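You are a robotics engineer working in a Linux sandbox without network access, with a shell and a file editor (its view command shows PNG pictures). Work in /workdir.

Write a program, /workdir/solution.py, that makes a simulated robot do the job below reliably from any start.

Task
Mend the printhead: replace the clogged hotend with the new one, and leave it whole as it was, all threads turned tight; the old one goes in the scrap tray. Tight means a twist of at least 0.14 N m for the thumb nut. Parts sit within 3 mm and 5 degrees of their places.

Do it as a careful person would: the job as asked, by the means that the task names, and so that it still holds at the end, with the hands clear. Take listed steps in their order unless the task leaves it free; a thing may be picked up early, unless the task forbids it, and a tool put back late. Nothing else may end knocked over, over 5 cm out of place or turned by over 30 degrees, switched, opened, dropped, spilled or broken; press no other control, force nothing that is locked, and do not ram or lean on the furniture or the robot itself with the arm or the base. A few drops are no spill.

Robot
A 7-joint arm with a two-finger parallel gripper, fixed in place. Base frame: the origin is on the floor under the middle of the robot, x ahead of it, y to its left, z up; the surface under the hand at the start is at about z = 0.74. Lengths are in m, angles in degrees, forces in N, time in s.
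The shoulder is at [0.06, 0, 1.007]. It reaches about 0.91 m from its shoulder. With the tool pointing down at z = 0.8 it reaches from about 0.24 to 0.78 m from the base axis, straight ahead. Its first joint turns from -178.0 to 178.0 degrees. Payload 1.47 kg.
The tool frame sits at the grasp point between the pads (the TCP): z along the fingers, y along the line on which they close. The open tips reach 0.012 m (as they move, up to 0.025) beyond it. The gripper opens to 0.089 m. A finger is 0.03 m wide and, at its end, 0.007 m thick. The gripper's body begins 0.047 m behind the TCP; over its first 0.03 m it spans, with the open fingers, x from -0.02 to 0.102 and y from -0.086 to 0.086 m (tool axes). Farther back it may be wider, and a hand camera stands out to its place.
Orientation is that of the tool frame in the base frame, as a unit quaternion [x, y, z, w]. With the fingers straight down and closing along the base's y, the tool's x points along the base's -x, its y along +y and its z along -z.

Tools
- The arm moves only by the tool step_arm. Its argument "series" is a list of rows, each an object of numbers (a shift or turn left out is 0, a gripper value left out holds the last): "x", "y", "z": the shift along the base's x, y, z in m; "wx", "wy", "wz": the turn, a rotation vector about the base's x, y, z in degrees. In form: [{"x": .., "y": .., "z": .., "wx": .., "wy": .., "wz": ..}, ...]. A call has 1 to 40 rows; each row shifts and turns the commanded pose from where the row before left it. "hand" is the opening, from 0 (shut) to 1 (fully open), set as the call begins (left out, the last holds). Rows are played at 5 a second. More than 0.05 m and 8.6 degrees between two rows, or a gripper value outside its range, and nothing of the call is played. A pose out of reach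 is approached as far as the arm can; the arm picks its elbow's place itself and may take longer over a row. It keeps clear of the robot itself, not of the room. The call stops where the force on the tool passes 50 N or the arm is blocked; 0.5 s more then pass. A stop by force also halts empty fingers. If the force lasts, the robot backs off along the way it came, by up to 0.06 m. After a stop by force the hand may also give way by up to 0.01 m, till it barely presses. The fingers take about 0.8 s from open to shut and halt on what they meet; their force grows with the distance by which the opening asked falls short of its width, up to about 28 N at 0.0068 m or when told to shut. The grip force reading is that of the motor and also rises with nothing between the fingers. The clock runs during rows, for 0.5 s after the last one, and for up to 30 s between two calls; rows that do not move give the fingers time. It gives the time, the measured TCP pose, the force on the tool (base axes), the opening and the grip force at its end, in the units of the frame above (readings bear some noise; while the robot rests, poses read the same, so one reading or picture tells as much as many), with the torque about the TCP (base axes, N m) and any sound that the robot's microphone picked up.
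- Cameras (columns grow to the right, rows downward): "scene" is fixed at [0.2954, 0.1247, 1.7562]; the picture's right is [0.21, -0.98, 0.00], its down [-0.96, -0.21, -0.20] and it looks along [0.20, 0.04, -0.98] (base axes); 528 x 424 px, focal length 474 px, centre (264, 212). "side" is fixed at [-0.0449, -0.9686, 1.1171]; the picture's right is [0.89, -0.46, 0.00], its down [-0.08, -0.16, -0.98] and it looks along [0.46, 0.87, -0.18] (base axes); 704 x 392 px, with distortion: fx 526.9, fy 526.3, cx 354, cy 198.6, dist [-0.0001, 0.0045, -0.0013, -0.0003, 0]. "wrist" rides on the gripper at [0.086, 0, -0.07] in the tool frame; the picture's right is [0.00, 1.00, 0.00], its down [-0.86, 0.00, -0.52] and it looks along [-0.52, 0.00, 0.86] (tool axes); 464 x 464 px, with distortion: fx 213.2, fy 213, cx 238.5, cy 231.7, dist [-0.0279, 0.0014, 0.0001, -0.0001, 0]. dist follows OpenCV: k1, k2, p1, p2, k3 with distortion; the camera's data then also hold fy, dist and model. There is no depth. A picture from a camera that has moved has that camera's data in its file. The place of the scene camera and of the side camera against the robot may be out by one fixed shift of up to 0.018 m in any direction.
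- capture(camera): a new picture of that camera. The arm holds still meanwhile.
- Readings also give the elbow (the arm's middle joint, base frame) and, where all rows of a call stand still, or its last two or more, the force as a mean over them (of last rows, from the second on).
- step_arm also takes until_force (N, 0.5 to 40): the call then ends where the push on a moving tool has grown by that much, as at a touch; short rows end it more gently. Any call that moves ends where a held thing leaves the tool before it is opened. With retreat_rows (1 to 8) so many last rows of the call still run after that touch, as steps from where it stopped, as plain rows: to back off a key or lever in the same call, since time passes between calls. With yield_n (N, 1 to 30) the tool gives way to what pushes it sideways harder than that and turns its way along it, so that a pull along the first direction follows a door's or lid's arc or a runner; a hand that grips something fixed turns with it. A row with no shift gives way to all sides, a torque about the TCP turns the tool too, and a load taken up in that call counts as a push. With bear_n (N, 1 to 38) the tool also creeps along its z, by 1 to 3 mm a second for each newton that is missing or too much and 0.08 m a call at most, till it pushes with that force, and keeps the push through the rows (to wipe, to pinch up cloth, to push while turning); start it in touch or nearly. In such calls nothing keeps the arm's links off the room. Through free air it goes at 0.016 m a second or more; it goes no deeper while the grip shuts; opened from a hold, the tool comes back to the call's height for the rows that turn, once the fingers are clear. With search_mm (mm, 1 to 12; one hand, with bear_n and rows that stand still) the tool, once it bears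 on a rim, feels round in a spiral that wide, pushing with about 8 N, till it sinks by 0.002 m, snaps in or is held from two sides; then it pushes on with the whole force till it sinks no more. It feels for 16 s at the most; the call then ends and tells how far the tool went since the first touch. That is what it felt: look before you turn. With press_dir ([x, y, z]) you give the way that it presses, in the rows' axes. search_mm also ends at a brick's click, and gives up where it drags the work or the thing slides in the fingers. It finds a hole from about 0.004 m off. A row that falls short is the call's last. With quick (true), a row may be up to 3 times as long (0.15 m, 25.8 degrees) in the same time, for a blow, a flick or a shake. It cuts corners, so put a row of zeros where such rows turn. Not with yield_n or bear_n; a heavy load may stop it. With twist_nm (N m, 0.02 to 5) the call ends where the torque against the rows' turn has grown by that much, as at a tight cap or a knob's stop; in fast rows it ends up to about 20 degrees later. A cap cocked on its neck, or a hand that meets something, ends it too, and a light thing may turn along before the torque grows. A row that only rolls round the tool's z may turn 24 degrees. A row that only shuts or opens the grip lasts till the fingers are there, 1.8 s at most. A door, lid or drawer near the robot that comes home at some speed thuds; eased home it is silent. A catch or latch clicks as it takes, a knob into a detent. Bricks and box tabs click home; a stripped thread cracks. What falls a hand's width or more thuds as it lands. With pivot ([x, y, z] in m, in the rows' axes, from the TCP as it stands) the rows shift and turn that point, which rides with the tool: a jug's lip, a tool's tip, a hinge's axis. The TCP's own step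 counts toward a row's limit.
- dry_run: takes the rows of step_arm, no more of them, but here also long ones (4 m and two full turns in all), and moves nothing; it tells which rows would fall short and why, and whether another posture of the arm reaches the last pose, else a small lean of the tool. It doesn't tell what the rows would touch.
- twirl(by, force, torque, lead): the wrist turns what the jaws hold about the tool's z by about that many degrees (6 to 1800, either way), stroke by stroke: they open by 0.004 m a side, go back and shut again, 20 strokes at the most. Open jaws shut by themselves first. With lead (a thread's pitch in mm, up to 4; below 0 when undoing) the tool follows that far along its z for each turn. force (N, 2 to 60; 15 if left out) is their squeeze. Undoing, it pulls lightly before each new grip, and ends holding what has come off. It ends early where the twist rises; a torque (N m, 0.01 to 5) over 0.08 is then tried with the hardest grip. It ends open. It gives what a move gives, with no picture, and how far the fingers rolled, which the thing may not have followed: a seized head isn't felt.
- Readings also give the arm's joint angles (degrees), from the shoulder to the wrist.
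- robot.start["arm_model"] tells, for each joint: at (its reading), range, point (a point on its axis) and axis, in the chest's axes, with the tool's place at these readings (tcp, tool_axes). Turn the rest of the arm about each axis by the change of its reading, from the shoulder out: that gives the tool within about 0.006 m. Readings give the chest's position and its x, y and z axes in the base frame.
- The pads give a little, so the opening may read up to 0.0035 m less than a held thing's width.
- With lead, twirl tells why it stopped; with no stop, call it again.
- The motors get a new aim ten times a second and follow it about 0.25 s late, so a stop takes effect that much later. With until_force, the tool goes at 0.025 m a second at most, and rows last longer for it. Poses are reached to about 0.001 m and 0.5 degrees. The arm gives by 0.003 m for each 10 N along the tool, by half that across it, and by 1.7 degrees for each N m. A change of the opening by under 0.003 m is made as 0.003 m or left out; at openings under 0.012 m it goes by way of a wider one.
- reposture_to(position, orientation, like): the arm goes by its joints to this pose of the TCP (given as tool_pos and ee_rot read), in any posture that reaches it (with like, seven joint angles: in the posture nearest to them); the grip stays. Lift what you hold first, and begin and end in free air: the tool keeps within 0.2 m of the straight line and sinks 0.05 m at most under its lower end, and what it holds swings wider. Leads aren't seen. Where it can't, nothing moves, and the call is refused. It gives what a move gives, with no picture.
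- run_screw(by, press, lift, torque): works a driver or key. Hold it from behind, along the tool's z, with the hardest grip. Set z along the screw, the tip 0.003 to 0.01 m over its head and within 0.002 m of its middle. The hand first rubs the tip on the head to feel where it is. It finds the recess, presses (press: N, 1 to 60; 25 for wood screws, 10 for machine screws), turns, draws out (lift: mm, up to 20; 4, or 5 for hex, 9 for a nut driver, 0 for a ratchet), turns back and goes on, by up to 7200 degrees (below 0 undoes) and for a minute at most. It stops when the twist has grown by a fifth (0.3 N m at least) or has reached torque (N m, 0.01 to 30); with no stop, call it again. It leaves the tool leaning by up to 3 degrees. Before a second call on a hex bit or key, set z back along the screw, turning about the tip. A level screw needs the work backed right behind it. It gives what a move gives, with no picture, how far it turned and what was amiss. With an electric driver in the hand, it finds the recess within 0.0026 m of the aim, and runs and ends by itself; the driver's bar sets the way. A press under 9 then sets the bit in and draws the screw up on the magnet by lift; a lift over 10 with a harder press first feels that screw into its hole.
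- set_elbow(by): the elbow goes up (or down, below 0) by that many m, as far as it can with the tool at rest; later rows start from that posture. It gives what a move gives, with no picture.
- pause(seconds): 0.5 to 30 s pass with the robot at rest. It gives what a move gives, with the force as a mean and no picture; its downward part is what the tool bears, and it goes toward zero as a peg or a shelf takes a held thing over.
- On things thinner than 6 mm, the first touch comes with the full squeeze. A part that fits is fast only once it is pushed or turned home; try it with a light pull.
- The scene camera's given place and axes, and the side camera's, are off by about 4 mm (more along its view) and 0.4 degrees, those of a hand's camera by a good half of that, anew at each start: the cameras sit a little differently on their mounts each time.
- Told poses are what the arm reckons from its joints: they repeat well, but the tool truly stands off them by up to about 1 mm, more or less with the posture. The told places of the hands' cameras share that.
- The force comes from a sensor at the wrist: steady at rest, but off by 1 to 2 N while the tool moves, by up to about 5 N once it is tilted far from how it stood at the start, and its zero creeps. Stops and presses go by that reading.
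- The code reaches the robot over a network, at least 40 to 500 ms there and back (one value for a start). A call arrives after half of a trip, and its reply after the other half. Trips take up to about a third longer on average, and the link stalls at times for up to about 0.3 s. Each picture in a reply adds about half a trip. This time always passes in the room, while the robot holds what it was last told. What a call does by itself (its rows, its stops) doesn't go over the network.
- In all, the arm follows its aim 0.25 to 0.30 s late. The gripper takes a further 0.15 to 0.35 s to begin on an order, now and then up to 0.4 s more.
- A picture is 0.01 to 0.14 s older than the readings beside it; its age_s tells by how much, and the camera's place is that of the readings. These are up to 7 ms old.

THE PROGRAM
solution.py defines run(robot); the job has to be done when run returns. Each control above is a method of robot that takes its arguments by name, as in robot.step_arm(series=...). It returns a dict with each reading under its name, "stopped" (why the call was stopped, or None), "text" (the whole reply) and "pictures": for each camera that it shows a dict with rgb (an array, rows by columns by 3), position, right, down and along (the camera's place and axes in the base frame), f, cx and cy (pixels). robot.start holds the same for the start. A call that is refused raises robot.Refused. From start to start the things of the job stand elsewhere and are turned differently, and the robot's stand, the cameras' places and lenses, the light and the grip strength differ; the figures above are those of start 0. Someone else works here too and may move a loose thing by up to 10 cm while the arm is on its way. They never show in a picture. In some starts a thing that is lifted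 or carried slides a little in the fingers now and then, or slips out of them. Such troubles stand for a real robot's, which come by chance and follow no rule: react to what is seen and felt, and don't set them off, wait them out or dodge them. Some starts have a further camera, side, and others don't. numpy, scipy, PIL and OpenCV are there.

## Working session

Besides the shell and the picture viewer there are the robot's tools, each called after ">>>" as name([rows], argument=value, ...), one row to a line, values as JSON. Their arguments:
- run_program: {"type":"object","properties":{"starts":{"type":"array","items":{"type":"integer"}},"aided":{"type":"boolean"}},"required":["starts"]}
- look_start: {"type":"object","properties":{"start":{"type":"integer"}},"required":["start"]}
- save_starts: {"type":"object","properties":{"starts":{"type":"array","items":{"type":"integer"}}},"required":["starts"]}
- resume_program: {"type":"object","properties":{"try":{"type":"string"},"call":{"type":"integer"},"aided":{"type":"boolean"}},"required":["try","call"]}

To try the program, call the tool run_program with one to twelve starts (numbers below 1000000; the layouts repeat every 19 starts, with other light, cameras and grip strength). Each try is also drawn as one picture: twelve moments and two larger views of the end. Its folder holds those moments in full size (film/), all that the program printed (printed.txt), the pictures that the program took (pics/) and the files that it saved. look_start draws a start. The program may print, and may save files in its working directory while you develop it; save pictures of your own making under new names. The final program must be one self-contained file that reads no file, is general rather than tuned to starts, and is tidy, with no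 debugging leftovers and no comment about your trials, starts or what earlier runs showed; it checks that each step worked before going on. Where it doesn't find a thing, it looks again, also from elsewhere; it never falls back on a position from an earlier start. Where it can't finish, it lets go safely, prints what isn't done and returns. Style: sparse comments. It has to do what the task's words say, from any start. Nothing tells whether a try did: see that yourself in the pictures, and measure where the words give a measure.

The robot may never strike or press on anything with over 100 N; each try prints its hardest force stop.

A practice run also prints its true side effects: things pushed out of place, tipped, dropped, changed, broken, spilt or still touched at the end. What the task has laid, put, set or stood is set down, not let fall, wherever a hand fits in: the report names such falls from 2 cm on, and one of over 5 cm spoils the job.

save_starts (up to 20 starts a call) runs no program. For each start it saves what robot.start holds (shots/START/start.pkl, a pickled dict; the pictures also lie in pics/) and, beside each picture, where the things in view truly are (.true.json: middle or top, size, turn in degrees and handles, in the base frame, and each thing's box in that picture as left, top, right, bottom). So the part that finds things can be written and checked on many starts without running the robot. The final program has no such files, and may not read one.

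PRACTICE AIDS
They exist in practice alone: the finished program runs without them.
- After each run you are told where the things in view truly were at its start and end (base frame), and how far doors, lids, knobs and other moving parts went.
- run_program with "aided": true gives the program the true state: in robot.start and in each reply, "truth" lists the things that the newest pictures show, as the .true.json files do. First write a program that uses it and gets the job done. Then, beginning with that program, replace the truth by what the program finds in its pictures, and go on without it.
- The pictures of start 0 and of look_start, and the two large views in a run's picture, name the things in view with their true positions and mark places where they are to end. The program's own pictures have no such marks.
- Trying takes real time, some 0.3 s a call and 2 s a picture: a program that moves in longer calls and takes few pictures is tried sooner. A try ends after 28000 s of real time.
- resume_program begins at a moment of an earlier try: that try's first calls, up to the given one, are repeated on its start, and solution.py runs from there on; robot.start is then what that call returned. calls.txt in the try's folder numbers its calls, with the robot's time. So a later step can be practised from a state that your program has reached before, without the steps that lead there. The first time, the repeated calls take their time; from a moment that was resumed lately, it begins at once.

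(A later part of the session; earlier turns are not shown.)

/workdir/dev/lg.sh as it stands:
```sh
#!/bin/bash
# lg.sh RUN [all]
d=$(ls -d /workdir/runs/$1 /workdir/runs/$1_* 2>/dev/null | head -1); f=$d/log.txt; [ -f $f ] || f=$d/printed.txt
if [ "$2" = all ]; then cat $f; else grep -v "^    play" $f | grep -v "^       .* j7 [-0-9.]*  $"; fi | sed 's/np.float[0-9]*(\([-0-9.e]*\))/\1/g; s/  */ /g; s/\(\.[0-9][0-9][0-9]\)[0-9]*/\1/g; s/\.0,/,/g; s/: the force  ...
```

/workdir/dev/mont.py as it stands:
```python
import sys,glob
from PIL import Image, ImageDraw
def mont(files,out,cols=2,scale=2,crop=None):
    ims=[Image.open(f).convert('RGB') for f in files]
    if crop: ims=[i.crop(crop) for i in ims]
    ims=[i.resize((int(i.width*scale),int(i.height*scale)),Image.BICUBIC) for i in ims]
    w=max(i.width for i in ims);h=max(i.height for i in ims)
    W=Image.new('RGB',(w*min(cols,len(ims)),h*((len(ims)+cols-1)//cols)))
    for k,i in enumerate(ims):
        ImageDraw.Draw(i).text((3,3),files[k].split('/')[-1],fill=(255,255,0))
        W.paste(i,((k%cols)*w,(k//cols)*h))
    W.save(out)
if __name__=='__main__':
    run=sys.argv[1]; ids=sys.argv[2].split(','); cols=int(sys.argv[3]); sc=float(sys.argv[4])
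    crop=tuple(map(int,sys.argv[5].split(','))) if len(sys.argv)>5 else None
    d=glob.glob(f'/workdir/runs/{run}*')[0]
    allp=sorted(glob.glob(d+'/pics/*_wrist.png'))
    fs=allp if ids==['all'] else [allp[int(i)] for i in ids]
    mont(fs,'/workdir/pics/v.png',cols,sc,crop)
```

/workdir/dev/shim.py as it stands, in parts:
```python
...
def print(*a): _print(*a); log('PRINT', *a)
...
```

```bash
cd /workdir && dev/lg.sh 018_start11 | cut -c1-170
```

```text
head 0.772 [0.598 0.081 0.740] -89.935
@wrist9survey [-0.6 -1. -0.78] [-0.03 0.17 -0.41] [589.47 76.74 737.1 ] -89.235 0.926
leaflet (array([-30., 128., 0.]), -6.911, 0.230)
 38.4 [589. 76.7 837.4] yaw -179.0 lean 0.2 F [ 0.1 -0.1 0.5] w 0.0 j7 -9.9 stopped in row 12 TOUCH
touch 0.002
survey [-0.63 0.24 -2.83] [-0.03 0.18 -0.43] [589.49 76.74 739.5 ] -89.217 0.927
@scene15 seen new hotend [(0.41, [480, 175, 747.0], 114), (0.38, [480, 571, 747.0], -174), (0.26, [679, 576, 747.0], 43)]
@wrist17 seen new hotend [(0.9, [539, 197, 748.0], -121), (0.4, [476, -347, 747.0], 173), (0.33, [476, -180, 748.0], 2)]
@wrist19 seen new hotend [(0.91, [536, 194, 748.0], -119), (0.24, [484, -102, 747.0], -90), (0.2, [481, 109, 747.0], -95)]
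 tint (0.001, -0.044)
@wrist21 measured new hotend [538.1 195.2 752.8] yaw -120.4 tilt 4.4 0.79 | level [538.2 193. 747.8] 0.66
STEP take_off cover
@wrist23 plan cover 0.12 [-0. 0. 26.5] -90 0 (0.046, 0.06, 0.0)
@wrist25 head [-0.45 -0.46 -0. ] 0.03 0.91
 78.5 [589.1 76.6 862.9] yaw -179.1 lean 0.3 F [ 0. 0. -0.6] w 0.046 j7 -4.6 ['heard: pop']
@wrist31 hold cover [0.17 0.03 0.27] [ 0.1 -0.7 0. ] 0.9
 TRUE hold [ 0.4 0.5 -0.1] tilt 0 dyaw -1
@wrist33 hold cover [ 0.29 -0.36 0.09] [-0.1 -0.6 -0.1] 0.93
 TRUE hold [ 0.4 -0.2 -0.5] tilt 0 dyaw -1
 86.0 [394.2 74.1 787.5] yaw -179.2 lean 0.3 F [0. 0.1 0.3] w 0.046 j7 14.9 stopped in row 9 TOUCH
STEP take_off thumb nut
@wrist38 plan thumb nut 0.12 [-0. 0. 20.5] -90 0 (0.019, 0.033, 0.0)
@wrist40 head [ 0.32 -0.37 -0. ] 0.03 0.92
 280.6 [615.7 76.5 834.3] yaw 21.2 lean 0.7 F [-0.3 -0.1 -0.1] w 0.019 j7 -176.1 it has come off its thread and is still held 
@wrist54 hold thumb nut [-1.75 0.03 0.37] [-0. 16. 0.] 0.51
 TRUE hold [-1. 0.3 1.2] tilt 1 dyaw 172
@wrist56 hold thumb nut [-3.69 0. 1.91] [-0. 14.5 0. ] 0.64
 TRUE hold [-0.6 0.1 0.5] tilt 1 dyaw 172
 294.8 [532. -57.9 768.8] yaw -178.9 lean 0.4 F [-0.3 0. 0.6] w 0.019 j7 -3.4 stopped in row 9 TOUCH
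STEP take_off clamp bar
@wrist61 plan clamp bar 0.12 [-0. 0. 22.7] -90 0 (0.014, 0.028, 0.0)
@wrist63 head [-0.14 0.63 -0. ] -0.04 0.89
@wrist73 hold clamp bar [-0.12 -0.02 0.28] [ 0. -0.4 -0.2] 0.72
 TRUE hold [ 0.8 0.5 -0.5] tilt 0 dyaw 0
@wrist75 hold clamp bar [-0.4 0. 0.28] [ 0. -0.2 -0.2] 0.9
 TRUE hold [ 0.9 1. -0.8] tilt 0 dyaw 0
 327.0 [394.1 163.2 766.4] yaw -179.1 lean 0.3 F [-0.2 -0.2 0.1] w 0.013 j7 30.3 stopped in row 10 TOUCH
STEP scrap clogged hotend
@scene80 seen scrap tray [(0.97, [629, -196, 739.0], 90), (0.66, [588, -429, 739.0], 0), (0.51, [841, 500, 740.0], 90)]
@wrist82 seen scrap tray [(0.75, [619, -200, 737.0], 91), (0.67, [548, -429, 740.0], 1), (0.59, [508, -430, 740.0], -179)]
@wrist84 measured scrap tray [ 618.8 -197.6 733.5] yaw 90.8 tilt 1.1 0.92 | level [ 618.5 -198.6 739.4] 0.75
 plan clogged hotend 1.1 [11.2 0. 21.5] -90 0 (0.048, 0.062, 0.0)
@wrist86 head [-0.22 -0.26 -0. ] -0.03 0.92
@wrist96 hold clogged hotend [-0.65 0.02 0.69] [ 0.1 1.7 -0.1] 0.74
 TRUE hold [ 0.9 0.4 -0.9] tilt 0 dyaw -1
@wrist98 tray [ 4. -1. 0.] 0.751
@wrist100 hold clogged hotend [0.03 0.45 1.84] [ 0. -2.8 0.1] 0.72
 TRUE hold [ 1.4 -0.2 -0.8] tilt 1 dyaw -1
 371.5 [ 618.7 -198.5 773.4] yaw 0.8 lean 1.0 F [-0.1 -0.1 0.4] w 0.048 j7 148.9 stopped in row 7 TOUCH
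STEP put_on new hotend
@wrist108 seen new hotend [(0.93, [536, 194, 748.0], -120), (0.31, [552, -13, 748.0], 96), (0.25, [484, -96, 747.0], -91)]
 tint (-0.005, -0.047)
@wrist110 measured new hotend [538.2 193.4 749. ] yaw -121.9 tilt 2.5 0.64 | level [538.2 192.8 747.6] 0.65
 plan new hotend 1.87 [11.2 0. 21.5] -90 0 (0.048, 0.062, 0.0)
@wrist112 hover [ 0.68 0.41 -0. ] 0.1 0.58
@wrist122 hold new hotend [ 3.62 0.29 -2.68] [ 0.1 -16.1 -0.1] 0.33
 TRUE hold [-1. 0.6 -5.1] tilt 0 dyaw 0
@wrist124 hold new hotend [ 3.14 0.06 -0.87] [ 0. -12.4 -0.1] 0.51
 TRUE hold [-1.1 0.3 -4.8] tilt 0 dyaw -1
 head [ 0.11 0.35 -0. ] -0.0 0.89
 421.2 [581.7 65. 802.6] yaw -179.4 lean 12.3 F [-0.7 -0.5 0.9] w 0.048 j7 7.0 stopped in row 5 TOUCH
 height 5.61 [ 0.52 -0.4 ]
 height 1.91 [ 9.52 -6.6 ]
@wrist134 head [ 0.06 -0.33 -0. ] 0.05 0.92
 check new hotend [ 0.45 -0.25 -1.62] [-1.3 -2.1 -5.2] 0.42
STEP put_on clamp bar
@wrist137 seen clamp bar [(0.9, [393, 164, 743.0], 91), (0.39, [452, 66, 743.0], 1), (0.08, [444, 79, 744.0], 20)]
@wrist139 measured clamp bar [393.5 163.7 742.2] yaw 91.4 tilt 2.2 0.89 | level [393.5 164. 743. ] 0.85
 plan clamp bar 0.41 [-0. 0. 22.7] 90 0 (0.014, 0.028, 0.0)
@wrist141 hover [-0.49 -0.89 -0. ] 0.24 0.97
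@wrist147 hold clamp bar [-0.5 -0.21 0.16] [-0. -0.7 -0.4] 0.92
 TRUE hold [ 1.2 -0.3 -1.3] tilt 0 dyaw 180
@wrist149 hold clamp bar [-0.18 -0.16 0.4 ] [-0. -0.6 -0.4] 0.82
 TRUE hold [ 1. -0.1 -1.4] tilt 0 dyaw 180
 head [ 0.23 0.05 -0. ] -0.02 0.94
 472.7 [590. 76.5 826.2] yaw -179.4 lean 0.3 F [-0.2 -0.1 -0.5] w 0.013 j7 8.0 stopped in row 5 TOUCH
 height 14.02 [-0.14 0.14]
 height 4.82 [-1.74 0.24]
PRINT Not done: the clamp bar does not go in.
```

```bash
cd /workdir && for s in 4 6 17; do echo == $s; dev/lg.sh 018_start$s | cut -c1-200; done
```

```text
== 4
head 0.818 [0.692 0.176 0.740] -90.019
@wrist9survey [ 0.96 -0.6 -0.66] [-0.11 0.06 0.02] [690.94 177.06 738.32] -90.091 0.915
leaflet (array([ 16., 200., 0.]), 2.602, 0.253)
 40.0 [691.3 177.1 838. ] yaw -179.8 lean 0.2 F [ 0.3 -0.1 0.4] w 0.0 j7 1.1 stopped in row 13 TOUCH
touch 0.001
survey [ 0.92 0.3 -2.24] [-0.12 0.07 0.01] [690.95 177.07 740.1 ] -90.067 0.917
@scene15 seen new hotend [(0.37, [574, 159, 748.0], 131), (0.36, [575, -269, 748.0], 177), (0.33, [862, -267, 748.0], 32)]
@wrist17 seen new hotend [(0.27, [566, -71, 748.0], -176), (0.26, [574, 215, 748.0], 0), (0.26, [566, 13, 748.0], -180)]
@scene18 seen new hotend [(0.71, [754, 219, 748.0], -67), (0.61, [370, -2, 748.0], 104), (0.39, [862, -267, 748.0], 23)]
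@wrist20 seen new hotend [(0.47, [676, 310, 748.0], -91), (0.26, [582, -78, 748.0], -90), (0.24, [614, 254, 748.0], -1)]
@wrist22 seen new hotend [(0.3, [272, -11, 748.0], 49), (0.25, [272, -109, 748.0], 91), (0.23, [272, 101, 748.0], -93)]
@wrist24 seen new hotend [(0.4, [571, -221, 748.0], -93), (0.2, [575, 403, 748.0], 1), (0.18, [576, 24, 748.0], -167)]
@wrist26 seen new hotend [(0.36, [915, -73, 749.0], -49), (0.27, [571, 244, 748.0], -93), (0.22, [571, 163, 748.0], 59)]
@scene27 seen new hotend [(0.71, [754, 219, 748.0], -67), (0.52, [324, 342, 748.0], 86), (0.36, [575, -269, 748.0], 176)]
@wrist29 seen new hotend [(0.45, [676, 310, 748.0], -90), (0.25, [582, -81, 748.0], -90), (0.24, [614, 252, 748.0], -2)]
@wrist31 seen new hotend [(0.43, [573, -238, 748.0], -28), (0.43, [269, 342, 748.0], -98), (0.36, [573, 501, 748.0], 1)]
@wrist33 seen new hotend [(0.47, [271, -156, 748.0], 92), (0.42, [569, -263, 748.0], -173), (0.38, [917, -71, 749.0], -105)]
@scene34 seen new hotend [(0.71, [754, 219, 748.0], -67), (0.53, [444, -96, 748.0], -116), (0.38, [862, -267, 748.0], 23)]
@wrist36 seen new hotend [(0.46, [676, 311, 748.0], -90), (0.22, [614, 265, 748.0], 0), (0.21, [582, -81, 748.0], -88)]
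@wrist38 seen new hotend [(0.35, [577, 280, 748.0], 89), (0.35, [578, -264, 748.0], -5), (0.16, [581, 72, 748.0], 134)]
@wrist40 seen new hotend [(0.57, [238, 653, 748.0], -81), (0.44, [239, 753, 748.0], -80), (0.41, [239, 513, 748.0], -167)]
@scene41 seen new hotend [(0.71, [754, 219, 748.0], -67), (0.39, [862, -267, 748.0], 22), (0.31, [574, -267, 748.0], 162)]
@wrist43 seen new hotend [(0.44, [677, 310, 748.0], -91), (0.24, [582, -81, 748.0], -91), (0.18, [582, 154, 748.0], -137)]
@wrist45 seen new hotend [(0.52, [570, 233, 748.0], 89), (0.46, [230, 109, 748.0], -142), (0.42, [150, 213, 748.0], 88)]
@wrist48 seen new hotend [(0.45, [296, -639, 748.0], 97), (0.43, [501, -509, 748.0], 27), (0.41, [318, -729, 748.0], 149)]
@scene49 seen new hotend [(0.71, [754, 219, 748.0], -67), (0.4, [862, -268, 748.0], 23), (0.36, [575, -269, 748.0], 179)]
@wrist51 seen new hotend [(0.47, [676, 311, 748.0], -90), (0.27, [582, -78, 748.0], -91), (0.16, [582, 109, 748.0], -97)]
@wrist53 seen new hotend [(0.36, [572, -272, 748.0], -90), (0.33, [662, -273, 748.0], -90), (0.25, [573, 67, 748.0], -180)]
PRINT Not done: the new hotend was not found.
== 6
head 0.755 [0.597 0.183 0.741] -89.959
@wrist9survey [0.94 1.46 1.6 ] [-0.03 -0.03 -0.41] [589.6 175.83 741.3 ] -89.573 0.906
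leaflet (array([-20., 190., 0.]), 7.125, 0.252)
 38.8 [589.3 175.9 838. ] yaw -179.5 lean 0.1 F [ 0. -0.1 0.7] w 0.0 j7 16.8 stopped in row 15 TOUCH
touch -0.001
survey [0.94 0.86 2.62] [-0.03 -0.03 -0.42] [589.6 175.83 740.1 ] -89.571 0.906
@scene15 seen new hotend [(0.46, [479, 214, 748.0], -160), (0.36, [480, -262, 748.0], 177), (0.36, [768, -260, 748.0], 21)]
@wrist17 seen new hotend [(0.58, [821, -34, 748.0], 26), (0.39, [472, -249, 748.0], 172), (0.26, [745, -193, 748.0], -89)]
@scene18 seen new hotend [(0.36, [480, -262, 748.0], 178), (0.36, [768, -260, 748.0], 26), (0.23, [773, -131, 748.0], 50)]
@wrist20 seen new hotend [(0.63, [656, 186, 748.0], -85), (0.32, [480, -247, 748.0], -54)]
@wrist22 seen new hotend [(0.34, [518, 303, 748.0], -37), (0.25, [483, -102, 748.0], -90), (0.19, [574, 87, 748.0], 90)]
@wrist24 seen new hotend [(0.42, [171, 169, 748.0], 84), (0.37, [733, 652, 748.0], 11), (0.35, [467, 903, 748.0], 122)]
@scene25 seen new hotend [(0.49, [350, 328, 748.0], -168), (0.36, [768, -260, 748.0], 21), (0.36, [480, -262, 748.0], 178)]
@wrist27 seen new hotend [(0.48, [661, 261, 748.0], 175), (0.34, [170, -71, 748.0], 24), (0.34, [469, 577, 748.0], 91)]
@wrist29 seen new hotend [(0.54, [638, -509, 748.0], 0), (0.5, [819, -32, 748.0], 43), (0.43, [636, -505, 748.0], 36)]
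@scene30 seen new hotend [(0.49, [379, -283, 748.0], 96), (0.45, [476, -110, 748.0], -99), (0.36, [768, -260, 748.0], 23)]
@wrist32 seen new hotend [(0.61, [644, 198, 748.0], -104), (0.33, [483, -265, 748.0], -5), (0.3, [476, 387, 748.0], 90)]
@wrist34 seen new hotend [(0.49, [603, 311, 748.0], -90), (0.43, [572, 311, 748.0], -88), (0.35, [658, 139, 748.0], 105)]
@wrist36 seen new hotend [(0.48, [145, 146, 748.0], 4), (0.43, [468, 649, 748.0], -85), (0.37, [146, 635, 748.0], 85)]
@scene37 seen new hotend [(0.36, [480, -262, 748.0], 178), (0.35, [768, -259, 748.0], 22), (0.21, [772, -192, 748.0], -47)]
@wrist39 seen new hotend [(0.51, [469, 425, 748.0], 91), (0.44, [159, 70, 748.0], 60), (0.44, [157, 122, 748.0], 56)]
@wrist42 seen new hotend [(0.53, [168, -166, 748.0], 89), (0.41, [170, -254, 748.0], 83), (0.41, [466, -269, 748.0], -178)]
@scene43 seen new hotend [(0.37, [768, -259, 748.0], 22), (0.36, [480, -262, 748.0], 178), (0.23, [653, -259, 748.0], -69)]
@wrist45 seen new hotend [(0.4, [470, -272, 748.0], -87), (0.4, [161, 100, 748.0], -30), (0.32, [686, -268, 748.0], 1)]
PRINT Not done: the new hotend was not found.
== 17
head 0.730 [0.582 0.232 0.740] -90.279
@wrist9survey [3.16 1.82 1.44] [ 0.01 -0.04 0.03] [591.55 224.8 743.67] -90.157 0.908
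leaflet (array([-74., 164., 0.]), 5.545, 0.223)
 43.7 [591.6 224.8 837.5] yaw 179.9 lean 0.2 F [0.1 0.1 0.6] w 0.0 j7 14.9 stopped in row 19 TOUCH
touch -0.004
survey [ 3.15 -0.19 4.92] [ 0.03 -0.04 0.02] [591.55 224.78 739.6 ] -90.145 0.937
@scene15 seen new hotend [(0.39, [750, -216, 748.0], 24), (0.39, [462, 374, 748.0], -88), (0.38, [462, -217, 748.0], 176)]
@wrist17 seen new hotend [(0.39, [469, -201, 747.0], 178), (0.27, [746, -142, 747.0], -121), (0.25, [578, -202, 748.0], -6)]
@scene18 seen new hotend [(0.83, [657, 224, 748.0], 68), (0.38, [462, 302, 748.0], -89), (0.37, [463, -216, 748.0], 177)]
@wrist20 seen new hotend [(0.51, [665, 215, 748.0], 158), (0.34, [516, 293, 748.0], -90), (0.22, [487, 213, 748.0], 133)]
@wrist22 seen new hotend [(0.38, [343, -464, 748.0], -132), (0.29, [477, -200, 747.0], -45)]
@wrist24 seen new hotend [(0.41, [172, 163, 747.0], 84), (0.25, [466, 70, 748.0], -177), (0.24, [466, 199, 748.0], -171)]
@scene25 seen new hotend [(0.82, [657, 224, 748.0], 68), (0.39, [751, -216, 748.0], 22), (0.36, [462, -217, 748.0], 176)]
@wrist27 seen new hotend [(0.5, [669, 212, 747.0], 170), (0.25, [518, 294, 748.0], -31), (0.24, [487, -135, 747.0], -92)]
@wrist29 seen new hotend [(0.33, [475, 570, 748.0], 5), (0.22, [475, 444, 748.0], 170), (0.2, [474, 148, 747.0], 154)]
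@wrist31 seen new hotend [(0.51, [732, -460, 748.0], -179), (0.5, [731, -460, 748.0], 179), (0.39, [920, 101, 748.0], -24)]
@scene32 seen new hotend [(0.82, [657, 224, 748.0], 68), (0.55, [463, -103, 748.0], 65), (0.44, [461, -65, 748.0], -21)]
@wrist34 seen new hotend [(0.48, [670, 212, 748.0], 169), (0.28, [516, 294, 748.0], -91), (0.26, [488, 93, 747.0], -91)]
@wrist36 seen new hotend [(0.6, [661, 218, 748.0], -96), (0.39, [462, -457, 748.0], 39), (0.34, [484, -215, 748.0], -5)]
@wrist38 seen new hotend [(0.27, [515, 182, 748.0], 0), (0.23, [482, -105, 747.0], -95), (0.21, [570, 134, 748.0], 91)]
@wrist40 seen new hotend [(0.46, [471, 695, 748.0], -92), (0.42, [144, 148, 748.0], 20), (0.41, [146, 208, 748.0], -30)]
@scene41 seen new hotend [(0.82, [657, 224, 748.0], 68), (0.4, [751, -216, 748.0], 21), (0.38, [462, -217, 748.0], 177)]
@wrist43 seen new hotend [(0.5, [667, 216, 747.0], -177), (0.3, [516, 293, 748.0], -91), (0.25, [488, 90, 747.0], -90)]
@wrist45 seen new hotend [(0.46, [471, 387, 748.0], 88), (0.41, [156, 203, 748.0], -65), (0.33, [157, -7, 748.0], 66)]
@wrist48 seen new hotend [(0.49, [172, -239, 748.0], 80), (0.46, [739, -221, 747.0], -2), (0.45, [172, -219, 748.0], 79)]
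@scene49 seen new hotend [(0.82, [657, 224, 748.0], 69), (0.37, [462, -217, 748.0], 178), (0.32, [751, -215, 748.0], 31)]
@wrist51 seen new hotend [(0.54, [668, 215, 748.0], 179), (0.26, [517, 293, 748.0], -28), (0.24, [488, 88, 747.0], -91)]
@wrist53 seen new hotend [(0.37, [473, -224, 748.0], -90), (0.37, [514, 292, 748.0], 18), (0.35, [702, -221, 748.0], -1)]
PRINT Not done: the new hotend was not found.
```

```bash
cd /workdir/dev && python3 - <<'E'
from mont import mont
R='/workdir/runs/'
fs=[R+'018_start4/pics/%03d_wrist.png'%i for i in (3,5,7,9,20)]+[R+'018_start6/pics/%03d_wrist.png'%i for i in (3,5,7,9,20)]+[R+'018_start17/pics/%03d_wrist.png'%i for i in (3,5,7,9,20)]
import os,glob
print([f for f in fs if not os.path.exists(f)], sorted(os.listdir(R+'018_start4/pics'))[:24])
mont([f for f in fs if os.path.exists(f)],'/workdir/pics/v.png',5,0.85)
E
```

```text
['/workdir/runs/018_start4/pics/003_wrist.png', '/workdir/runs/018_start4/pics/005_wrist.png', '/workdir/runs/018_start4/pics/009_wrist.png', '/workdir/runs/018_start4/pics/020_wrist.png', '/workdir/runs/018_start6/pics/003_wrist.png', '/workdir/runs/018_start6/pics/005_wrist.png', '/workdir/runs/018_start6/pics/009_wrist.png', '/workdir/runs/018_start6/pics/020_wrist.png', '/workdir/runs/018_start17/pics/003_wrist.png', '/workdir/runs/018_start17/pics/005_wrist.png', '/workdir/runs/018_start17/pics/009_wrist.png', '/workdir/runs/018_start17/pics/020_wrist.png'] ['000_scene.json', '000_scene.png', '000_side.json', '000_side.png', '000_wrist.json', '000_wrist.png', '004_wrist.json', '004_wrist.png', '007_wrist.json', '007_wrist.png', '010_wrist.json', '010_wrist.png', '012_wrist.json', '012_wrist.png', '020_scene.json', '020_scene.png', '023_wrist.json', '023_wrist.png', '024_scene.json', '024_scene.png',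 '027_wrist.json', '027_wrist.png', '029_wrist.json', '029_wrist.png']
```

View /workdir/pics/v.png

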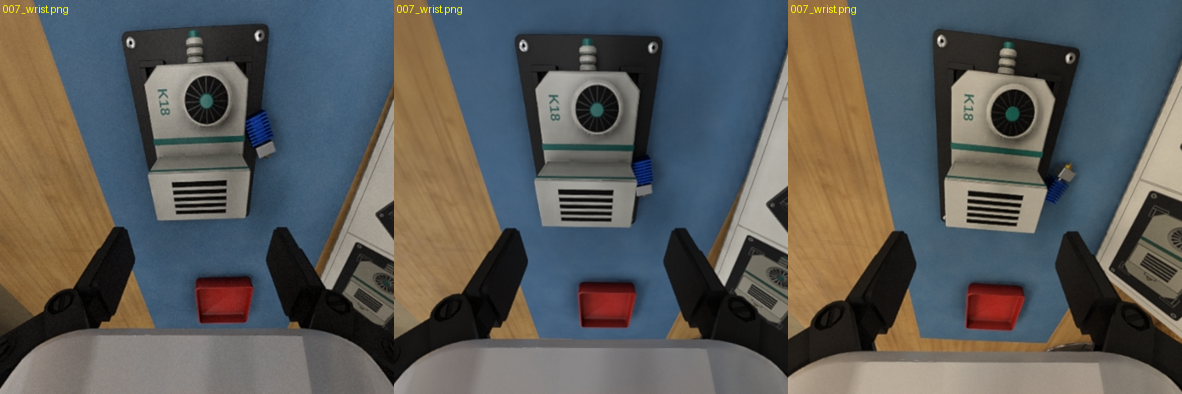

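```bash
cd /workdir && for d in runs/017_* runs/018_*; do echo "$d: $(dev/lg.sh $(basename $d) | grep -E 'TRUE hold' | sed 's/ TRUE hold//; s/ tilt /t/; s/ dyaw.*//' | tr -d '\n')"; done; grep -h "hover" runs/018*/log.txt | awk '{print}' | sort | head -70
```

```text
runs/017_start1:  [ 1.6 0.6 -1.7]t0 [ 1.4 -0.1 -0.5]t0 [-0. -0.4 1.7]t0 [1.3 0.8 1.6]t0 [ 0.8 0.4 -1.5]t0 [ 1.7 -0.2 -1.4]t1 [ 1.1 -0.2 -1.1]t0 [ 2.8 -0.5 -4.3]t4 [-1.7 0.4 -1. ]t0 [-0.9 0. -1.8]t0 [ 2.6 0. -2.2]t0 [ 2.3 -0.5 -2.1]t0 [ 2. -0.1 -2. ]t2 [ 1.4 0. -2. ]t2 [ 1. -0.1 -0.9]t0 [ 1.9 -0.5 -1.5]t0
runs/017_start10:  [-0.7 0.3 -0.5]t0 [-1.2 0.2 -0.7]t1 [-0.9 -0.3 1. ]t0 [-0. -0.5 1.1]t1 [-0.4 -0.1 -0.4]t0 [-0.9 -0.3 -0.9]t0 [ 0.3 0.1 -1.1]t0 [-0.4 0.2 -0.4]t5 [ 0.2 0. -0.7]t0 [ 0.2 -0.2 -0.8]t0 [-0.1 -0.2 -0.9]t0 [-0.8 0.5 -1.2]t0 [ 0.4 0.1 -0.4]t0 [ 0.2 0.2 -1. ]t1 [-0.3 0.1 -0.9]t0 [-0.2 0.3 -1. ]t0
runs/017_start3: 
runs/017_start5:  [-1.2 -0.5 -0.7]t0 [-1.4 0. -0.4]t0 [-0.4 0.4 2.5]t0 [-0.8 -0.1 2.4]t1 [-1.2 0.2 -0.2]t0 [-0.3 0.5 -0.8]t1 [-0.2 0.4 0. ]t0 [ 2.3 -0.8 -2.5]t5 [ 3.2 0.9 -2.8]t0 [ 2.5 0.2 -2.8]t6
runs/017_start7:  [ 0.1 0.3 -0.3]t0 [ 0.6 -0.6 -0.4]t0 [-0.5 -0.1 0.6]t1 [ 0. -0.7 -0.1]t1 [-0.8 0.3 -0.2]t0 [-0.1 0.5 -0.8]t0 [-0.3 -0.1 -0.5]t0 [-0.1 0.2 -0.8]t1 [-0.8 0.4 -0.5]t0 [-0.7 0.3 -1.1]t0 [-0.1 -0. -0.7]t1 [ 0.2 -0.4 -0.8]t1 [-0.5 0.3 -0.8]t1 [-0.4 0.1 -1. ]t1 [ 0.3 -0.5 -1. ]t0 [ 0. -0.1 -0.3]t0
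runs/017_start8:  [ 0.1 -0.6 0.4]t0 [ 0.5 0.1 -0.5]t0 [ 0.4 0.5 -0.5]t0 [ 1.3 -0.7 -1.3]t0 [-0.2 -0.7 -0. ]t1 [-0. -0.6 -0.3]t1 [-0.1 -0.1 -0.4]t0 [ 2.2 -0.9 -2.7]t5 [ 1.5 0.6 -0.7]t0 [ 0.9 -0.6 -0.6]t1 [ 0.1 -1.1 -0.7]t0 [ 0. -0.4 -1.2]t0 [-0.3 -0.1 -0.3]t2 [ 0. -0.3 -0.7]t2 [ 0.3 -0.9 -0.8]t0 [ 0.7 -0.2 -0.6]t1
runs/018_start11:  [ 0.4 0.5 -0.1]t0 [ 0.4 -0.2 -0.5]t0 [-1. 0.3 1.2]t1 [-0.6 0.1 0.5]t1 [ 0.8 0.5 -0.5]t0 [ 0.9 1. -0.8]t0 [ 0.9 0.4 -0.9]t0 [ 1.4 -0.2 -0.8]t1 [-1. 0.6 -5.1]t0 [-1.1 0.3 -4.8]t0 [ 1.2 -0.3 -1.3]t0 [ 1. -0.1 -1.4]t0
runs/018_start12:  [-0.1 1.1 -0.8]t0 [-0.6 0.6 -0.4]t0 [ 0.3 -1.5 -1.1]t0 [ 0.9 1.2 -0.9]t1 [ 0. 0.8 -0.3]t0 [-0.4 1.3 -0.6]t0 [-0.6 1. -1. ]t0 [ 1.6 1.2 -2.4]t1 [-0.2 -0.4 -1.2]t1 [ 1.1 1.4 -0.4]t1 [ 0.6 0.2 -0.8]t0 [ 0.3 1.4 -1.8]t0 [-0. 1. -1.1]t0 [-0.2 1.6 -1.3]t0 [ 0.1 0.3 -2.6]t0 [-0.1 1.6 -2.3]t0
runs/018_start13:  [ 1.5 -0.4 -0.4]t0 [ 1.2 -0.2 -0.9]t0 [-0.5 0.2 3.4]t2 [-0.7 0.2 3.6]t1 [ 0.9 0.3 -1.3]t0 [ 0.8 -0.1 -0.5]t0 [ 1.3 -0.1 -1.3]t0 [ 1.2 0.4 -0.7]t0 [ 0.5 0.5 -0.8]t0 [ 0.4 0.1 -1.5]t0 [ 1.1 0.5 -1.1]t0 [ 1.4 -0.2 -1.2]t0 [ 1.9 0.8 -1.4]t0 [ 1.3 0.3 -0.5]t0 [ 1.5 -0.1 -1.9]t0 [ 1.3 0.5 -1.3]t0
runs/018_start15:  [ 0.3 -0.1 -0.8]t0 [ 0.8 0.4 -0.4]t0 [ 0.5 -0.6 -0.1]t1 [ 0.3 0.4 -0.8]t1 [ 1.4 0.3 -0.3]t0 [ 0.7 -0.3 -0.6]t0 [ 0.8 0.1 -0.6]t0 [ 0.2 -0.2 -0.8]t1 [ 0.8 -0. -0.2]t0 [ 0.6 0.6 -0. ]t0 [ 1.7 -0. -0.4]t0 [ 1.4 -0.2 -0.1]t1 [ 1.3 0.1 -0. ]t1 [ 1.8 0.2 -0.6]t1 [ 0.8 0.1 -0.3]t0 [ 1.4 -0.4 -0.6]t1
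runs/018_start17: 
runs/018_start18:  [ 0.8 -0.7 -0.9]t0 [ 1.1 -0.3 -0.8]t0 [-0.3 0.3 0.5]t1 [-0. -0.6 -0. ]t0 [ 0.2 -0.9 -0.9]t0 [ 0.3 -0.7 -1.4]t0 [-0.1 -0.4 -1.7]t0 [-1.1 1.2 -1.1]t0 [-0.6 1. -1.5]t7 [ 0.6 -1. -1.3]t3 [ 1.8 -0.1 -1.7]t0 [ 1.2 -0.3 -1.7]t0 [ 0.9 -0.6 -1.1]t1 [ 1.4 -1. -1.5]t1 [ 1. -0.7 -2.2]t0 [ 0.2 -1.1 -1.6]t0
runs/018_start2:  [ 1.1 -0.5 -0.2]t0 [ 0.6 -0.3 -0.9]t0 [-1.7 0.3 1.6]t0 [ 0. -0.5 1.4]t1 [ 1. -0.5 -0.1]t0 [ 1.6 -0.8 -1.1]t0 [ 0.5 -0.7 -0.6]t0 [-0.2 0. -1. ]t0 [-1.4 0.4 0.3]t0 [-0.5 -0.5 -0.3]t0 [ 1.5 -0.6 -0.5]t0 [ 0.8 -0.2 -0.6]t1 [ 1.5 -0.7 -0.6]t0 [ 1.1 -1. -0.1]t0 [ 0.7 -0.2 -0.3]t0 [ 0.6 -0.7 -0. ]t0
runs/018_start3:  [-0.8 -1.3 -0.2]t0 [-1.3 -1. -0.9]t1 [0.1 0.7 1.2]t1 [ 0.5 -0.7 0.9]t1 [-0.6 -1. -0.3]t0 [-1. -1. -0.5]t1 [-1.6 -0.6 0.1]t0 [-0.5 -0.9 -0.5]t0 [-1.1 0.7 -0.3]t0 [-0.3 -1.1 -0.9]t0 [-1. -1.3 -0.1]t1 [-1.6 -1.4 -0.5]t1 [-0. -0.5 -0.7]t1 [ 0.3 -0.9 -0.9]t1 [-0.7 -1. -0.3]t0 [-1.4 -1.3 -0.9]t0
runs/018_start4: 
runs/018_start5:  [-0.4 -0.3 -0.1]t0 [-0.6 -0.5 -0.4]t1 [-0.2 -0.3 0.5]t1 [-0. 0. 0.5]t1 [-1.3 -0.2 -0.5]t0 [-0.6 0.3 -0.5]t0 [-0.5 0.3 -0.7]t0 [ 2. -1.3 -2.9]t1 [ 0.9 -0.5 -0.3]t0 [ 1.7 0.6 -0.9]t0 [ 0.6 0.7 -0.3]t0 [ 0.1 -0.3 -0.7]t0 [ 0.4 -0.2 -0.9]t0 [-0. 0. -0.3]t1 [-0.8 0.2 -1. ]t0 [-1. 0.6 -0.6]t0
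runs/018_start6: 
runs/018_start9:  [-0.3 -0.2 0.1]t0 [-0.9 -0.1 0.7]t0 [-0.1 0.2 3.2]t0 [ 0.2 -0.1 3.3]t0 [-0.8 -0.4 -0.6]t0 [-0.3 -0.7 -0.4]t1 [-0.5 0.4 0.1]t0 [-1.1 0.2 0.1]t0 [ 0.3 0. -0.3]t0 [-0.5 0.1 0.3]t3 [-1.3 -0.2 -0.4]t0 [-0.7 -0.1 0. ]t1 [-0.4 0.1 0.1]t1 [-0.4 0.1 0.3]t0 [-0.5 0.3 -0.5]t0 [-0.8 -0.2 -0.3]t1
  hover [ 0.04  1.08 -0.  ] 0.34 0.95
  hover [ 0.05 -0.05  0.  ] 0.07 0.92
  hover [ 0.09 -0.14  0.  ] 0.04 0.91
  hover [ 0.1   0.07 -0.  ] 0.07 0.88
  hover [ 0.23  0.13 -0.  ] 0.07 0.75
  hover [ 0.39  0.31 -0.  ] 0.02 0.87
  hover [ 0.43  0.41 -0.  ] 0.25 0.96
  hover [ 0.46 -0.01  0.  ] 0.12 0.93
  hover [ 0.58  0.42 -0.  ] 0.09 0.94
  hover [ 0.59 -0.33 -0.  ] 0.12 0.9
  hover [ 0.68  0.41 -0.  ] 0.1 0.58
  hover [ 0.71  0.45 -0.  ] 0.09 0.92
  hover [ 0.74  0.35 -0.  ] 0.37 0.87
  hover [ 0.9  -0.42 -0.  ] 1.06 0.87
  hover [ 0.95 -0.45 -0.  ] 1.24 0.83
  hover [-0.02  0.09  0.  ] 0.44 0.92
  hover [-0.02  0.16  0.  ] 0.09 0.72
  hover [-0.07  0.62 -0.  ] 0.14 0.91
  hover [-0.1   0.22 -0.  ] 0.04 0.96
  hover [-0.13  0.02  0.  ] 0.28 0.97
  hover [-0.13  0.24 -0.  ] 0.08 0.71
  hover [-0.24  0.44  0.  ] 0.11 0.92
  hover [-0.32  0.88 -0.  ] 0.04 0.93
  hover [-0.35  0.63 -0.  ] 0.34 0.96
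  hover [-0.36 -0.04 -0.  ] 0.11 0.93
  hover [-0.41 -0.01 -0.  ] 0.1 0.73
  hover [-0.49 -0.89 -0.  ] 0.24 0.97
  hover [-0.67 -0.43 -0.  ] 0.02 0.72
  hover [-0.7   0.72 -0.  ] 0.01 0.66
  hover [-0.75  0.03 -0.  ] 0.0 0.66
  hover [-0.78 -0.15 -0.  ] 0.01 0.67
  hover [0.03 0.46 0.  ] 0.01 0.85
  hover [0.11 0.08 0.  ] 0.05 0.93
  hover [0.32 0.61 0.  ] 0.13 0.91
```

```bash
cd /workdir && for d in runs/018_*; do echo "$d"; dev/lg.sh $(basename $d) | grep -E 'measured' | sed 's/@wrist[0-9]* measured//' ; done | cut -c1-140
```

```text
runs/018_start11
 new hotend [538.1 195.2 752.8] yaw -120.4 tilt 4.4 0.79 | level [538.2 193. 747.8] 0.66
 scrap tray [ 618.8 -197.6 733.5] yaw 90.8 tilt 1.1 0.92 | level [ 618.5 -198.6 739.4] 0.75
 new hotend [538.2 193.4 749. ] yaw -121.9 tilt 2.5 0.64 | level [538.2 192.8 747.6] 0.65
 clamp bar [393.5 163.7 742.2] yaw 91.4 tilt 2.2 0.89 | level [393.5 164. 743. ] 0.85
runs/018_start12
 new hotend [573.7 291.3 745. ] yaw 74.5 tilt 2.8 0.76 | level [573.6 291. 747.2] 0.78
 scrap tray [ 671.8 -149. 736.3] yaw 89.9 tilt 4.2 0.72 | level [ 670.1 -148.5 739.2] 0.75
 new hotend [573.4 291. 747.1] yaw 74.5 tilt 2.8 0.85 | level [573.6 291. 747.2] 0.83
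 clamp bar [445.6 217.5 745. ] yaw 89.9 tilt 17.1 0.38 | level [445.5 217.8 742.9] 0.89
 thumb nut [580.4 -9.1 746.2] yaw 48.7 tilt 3.1 0.74 | level [580.4 -9.1 746.3] 0.74
 cover [444.1 126.7 759.1] yaw -90.7 tilt 0.4 0.90 | level [444.3 126.8 759.5] 0.90
runs/018_start13
 new hotend [680.3 397.6 744.6] yaw -147.4 tilt 5.1 0.83 | level [680.8 398.5 746.8] 0.77
 scrap tray [669.5 -48.9 737.3] yaw 90.1 tilt 5.3 0.69 | level [667.7 -49. 739. ] 0.86
 new hotend [680. 397.4 744.1] yaw -147.3 tilt 6.2 0.80 | level [680.6 398.5 746.8] 0.82
 clamp bar [443.2 316.3 743.5] yaw 90.0 tilt 2.2 0.87 | level [443.2 316.3 743.2] 0.85
 thumb nut [577.6 90.8 745.9] yaw 37.1 tilt 11.1 0.78 | level [578.3 90.2 746.1] 0.73
 cover [442.6 226.1 760. ] yaw -89.9 tilt 0.3 0.93 | level [442.6 226.2 760.1] 0.92
runs/018_start15
 new hotend [176.8 696.5 748.3] yaw -69.5 tilt 2.7 0.84 | level [177. 696.4 747.6] 0.83
 scrap tray [580.5 438.1 737.7] yaw 134.7 tilt 5.1 0.79 | level [579.3 436.9 739.5] 0.77
 new hotend [177.2 696.2 746.5] yaw -70.2 tilt 1.6 0.80 | level [176.9 696.3 747.5] 0.80
 clamp bar [183.3 537.4 744. ] yaw 134.6 tilt 1.0 0.89 | level [183.3 537.3 743.8] 0.89
 thumb nut [415.9 472.5 746.8] yaw -2.1 tilt 1.8 0.75 | level [415.9 472.6 746.7] 0.76
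 cover [225.1 473.4 760.7] yaw -45.3 tilt 0.3 0.91 | level [225. 473.5 760.9] 0.90
runs/018_start17
runs/018_start18
 new hotend [475.8 115.7 747.3] yaw 76.3 tilt 9.2 0.69 | level [475.8 114.3 747.4] 0.61
 scrap tray [ 619.8 -249.5 736. ] yaw 89.9 tilt 3.0 0.67 | level [ 618.5 -249.4 738.5] 0.76
 new hotend [476.1 115.6 747.9] yaw 76.6 tilt 9.2 0.71 | level [476.1 114.5 747.2] 0.57
 clamp bar [394.1 -77.6 742.5] yaw 89.9 tilt 2.2 0.91 | level [394.1 -77.8 742.7] 0.90
 thumb nut [ 527.2 -109.2 745.6] yaw 20.2 tilt 1.9 0.80 | level [ 527.3 -109.2 745.9] 0.83
 cover [394.2 27.3 759.6] yaw -90.1 tilt 0.3 0.93 | level [394.3 27.4 759.8] 0.92
runs/018_start2
 new hotend [768.7 94.4 747.8] yaw 131.9 tilt 2.1 0.83 | level [768.8 94.3 747.8] 0.82
 scrap tray [ 669. -301.4 737.9] yaw 89.8 tilt 3.6 0.82 | level [ 668.1 -301.4 739.5] 0.79
 new hotend [767.3 94.6 744.9] yaw 131.7 tilt 8.7 0.75 | level [768.8 94.6 747.7] 0.82
 clamp bar [459.4 48.4 744.3] yaw 90.0 tilt 2.1 0.88 | level [459.4 48.4 743.9] 0.86
 thumb nut [ 576.9 -160.9 747.3] yaw -73.8 tilt 1.5 0.74 | level [ 576.9 -160.9 746.6] 0.67
 cover [444.7 -26.9 761. ] yaw -90.2 tilt 0.3 0.89 | level [444.8 -27. 761.1] 0.89
runs/018_start3
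 new hotend [653.8 358.4 747.6] yaw 174.8 tilt 0.4 0.84 | level [653.8 358.4 747.5] 0.84
 scrap tray [ 671.5 -101.2 736.4] yaw 89.6 tilt 4.6 0.81 | level [ 669.9 -101. 739.4] 0.78
 new hotend [653.5 358.1 746.9] yaw 174.7 tilt 1.9 0.84 | level [653.5 358.3 747.4] 0.83
 clamp bar [447.3 266.3 744.1] yaw 88.5 tilt 2.4 0.81 | level [447.3 266.2 743.7] 0.80
 thumb nut [579.7 41.3 746.8] yaw 35.6 tilt 11.6 0.74 | level [580.3 40.7 746.6] 0.64
 thumb nut [580.2 41.2 746.8] yaw 69.3 tilt 3.2 0.82 | level [580.3 41.2 746.5] 0.75
 cover [490.3 108.5 761. ] yaw -92.5 tilt 0.2 0.90 | level [490.3 108.6 761.1] 0.89
runs/018_start4
runs/018_start5
 new hotend [706. 237.8 744.4] yaw 35.4 tilt 6.3 0.79 | level [705.3 237.5 747.3] 0.74
 scrap tray [ 671.1 -201.1 736.2] yaw 89.9 tilt 2.4 0.62 | level [ 670. -200.6 739.2] 0.77
 new hotend [705.9 238. 745. ] yaw 35.4 tilt 6.9 0.75 | level [705.1 237.5 747.5] 0.75
 clamp bar [444. 164.1 743.7] yaw 89.7 tilt 1.1 0.88 | level [444. 164.1 743.6] 0.86
 thumb nut [580.7 -61.8 747.1] yaw -3.7 tilt 8.8 0.81 | level [580.7 -62.1 746.5] 0.71
 thumb nut [580.6 -62.3 747.2] yaw 55.6 tilt 4.6 0.79 | level [580.5 -62.2 746.5] 0.75
 cover [445.7 74.2 760.5] yaw -90.5 tilt 0.4 0.92 | level [445.8 74.2 760.7] 0.91
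runs/018_start6
runs/018_start9
 new hotend [592.9 284. 752.8] yaw -132.7 tilt 2.5 0.91 | level [592.1 282.6 748.5] 0.62
 scrap tray [ 621.4 -198.6 737.1] yaw 90.0 tilt 2.0 0.62 | level [ 620.2 -198.1 739.8] 0.83
 new hotend [593. 283.9 753.7] yaw -132.7 tilt 2.3 0.88 | level [592. 282.2 748.4] 0.57
 clamp bar [394.5 169.6 744. ] yaw 90.1 tilt 3.0 0.93 | level [394.5 169.7 743.9] 0.89
 thumb nut [529.4 -55.1 746.4] yaw 19.7 tilt 11.2 0.68 | level [529.8 -55.9 747. ] 0.71
 cover [394.6 78.4 761.5] yaw -89.6 tilt 0.3 0.95 | level [394.7 78.5 761.5] 0.94
```

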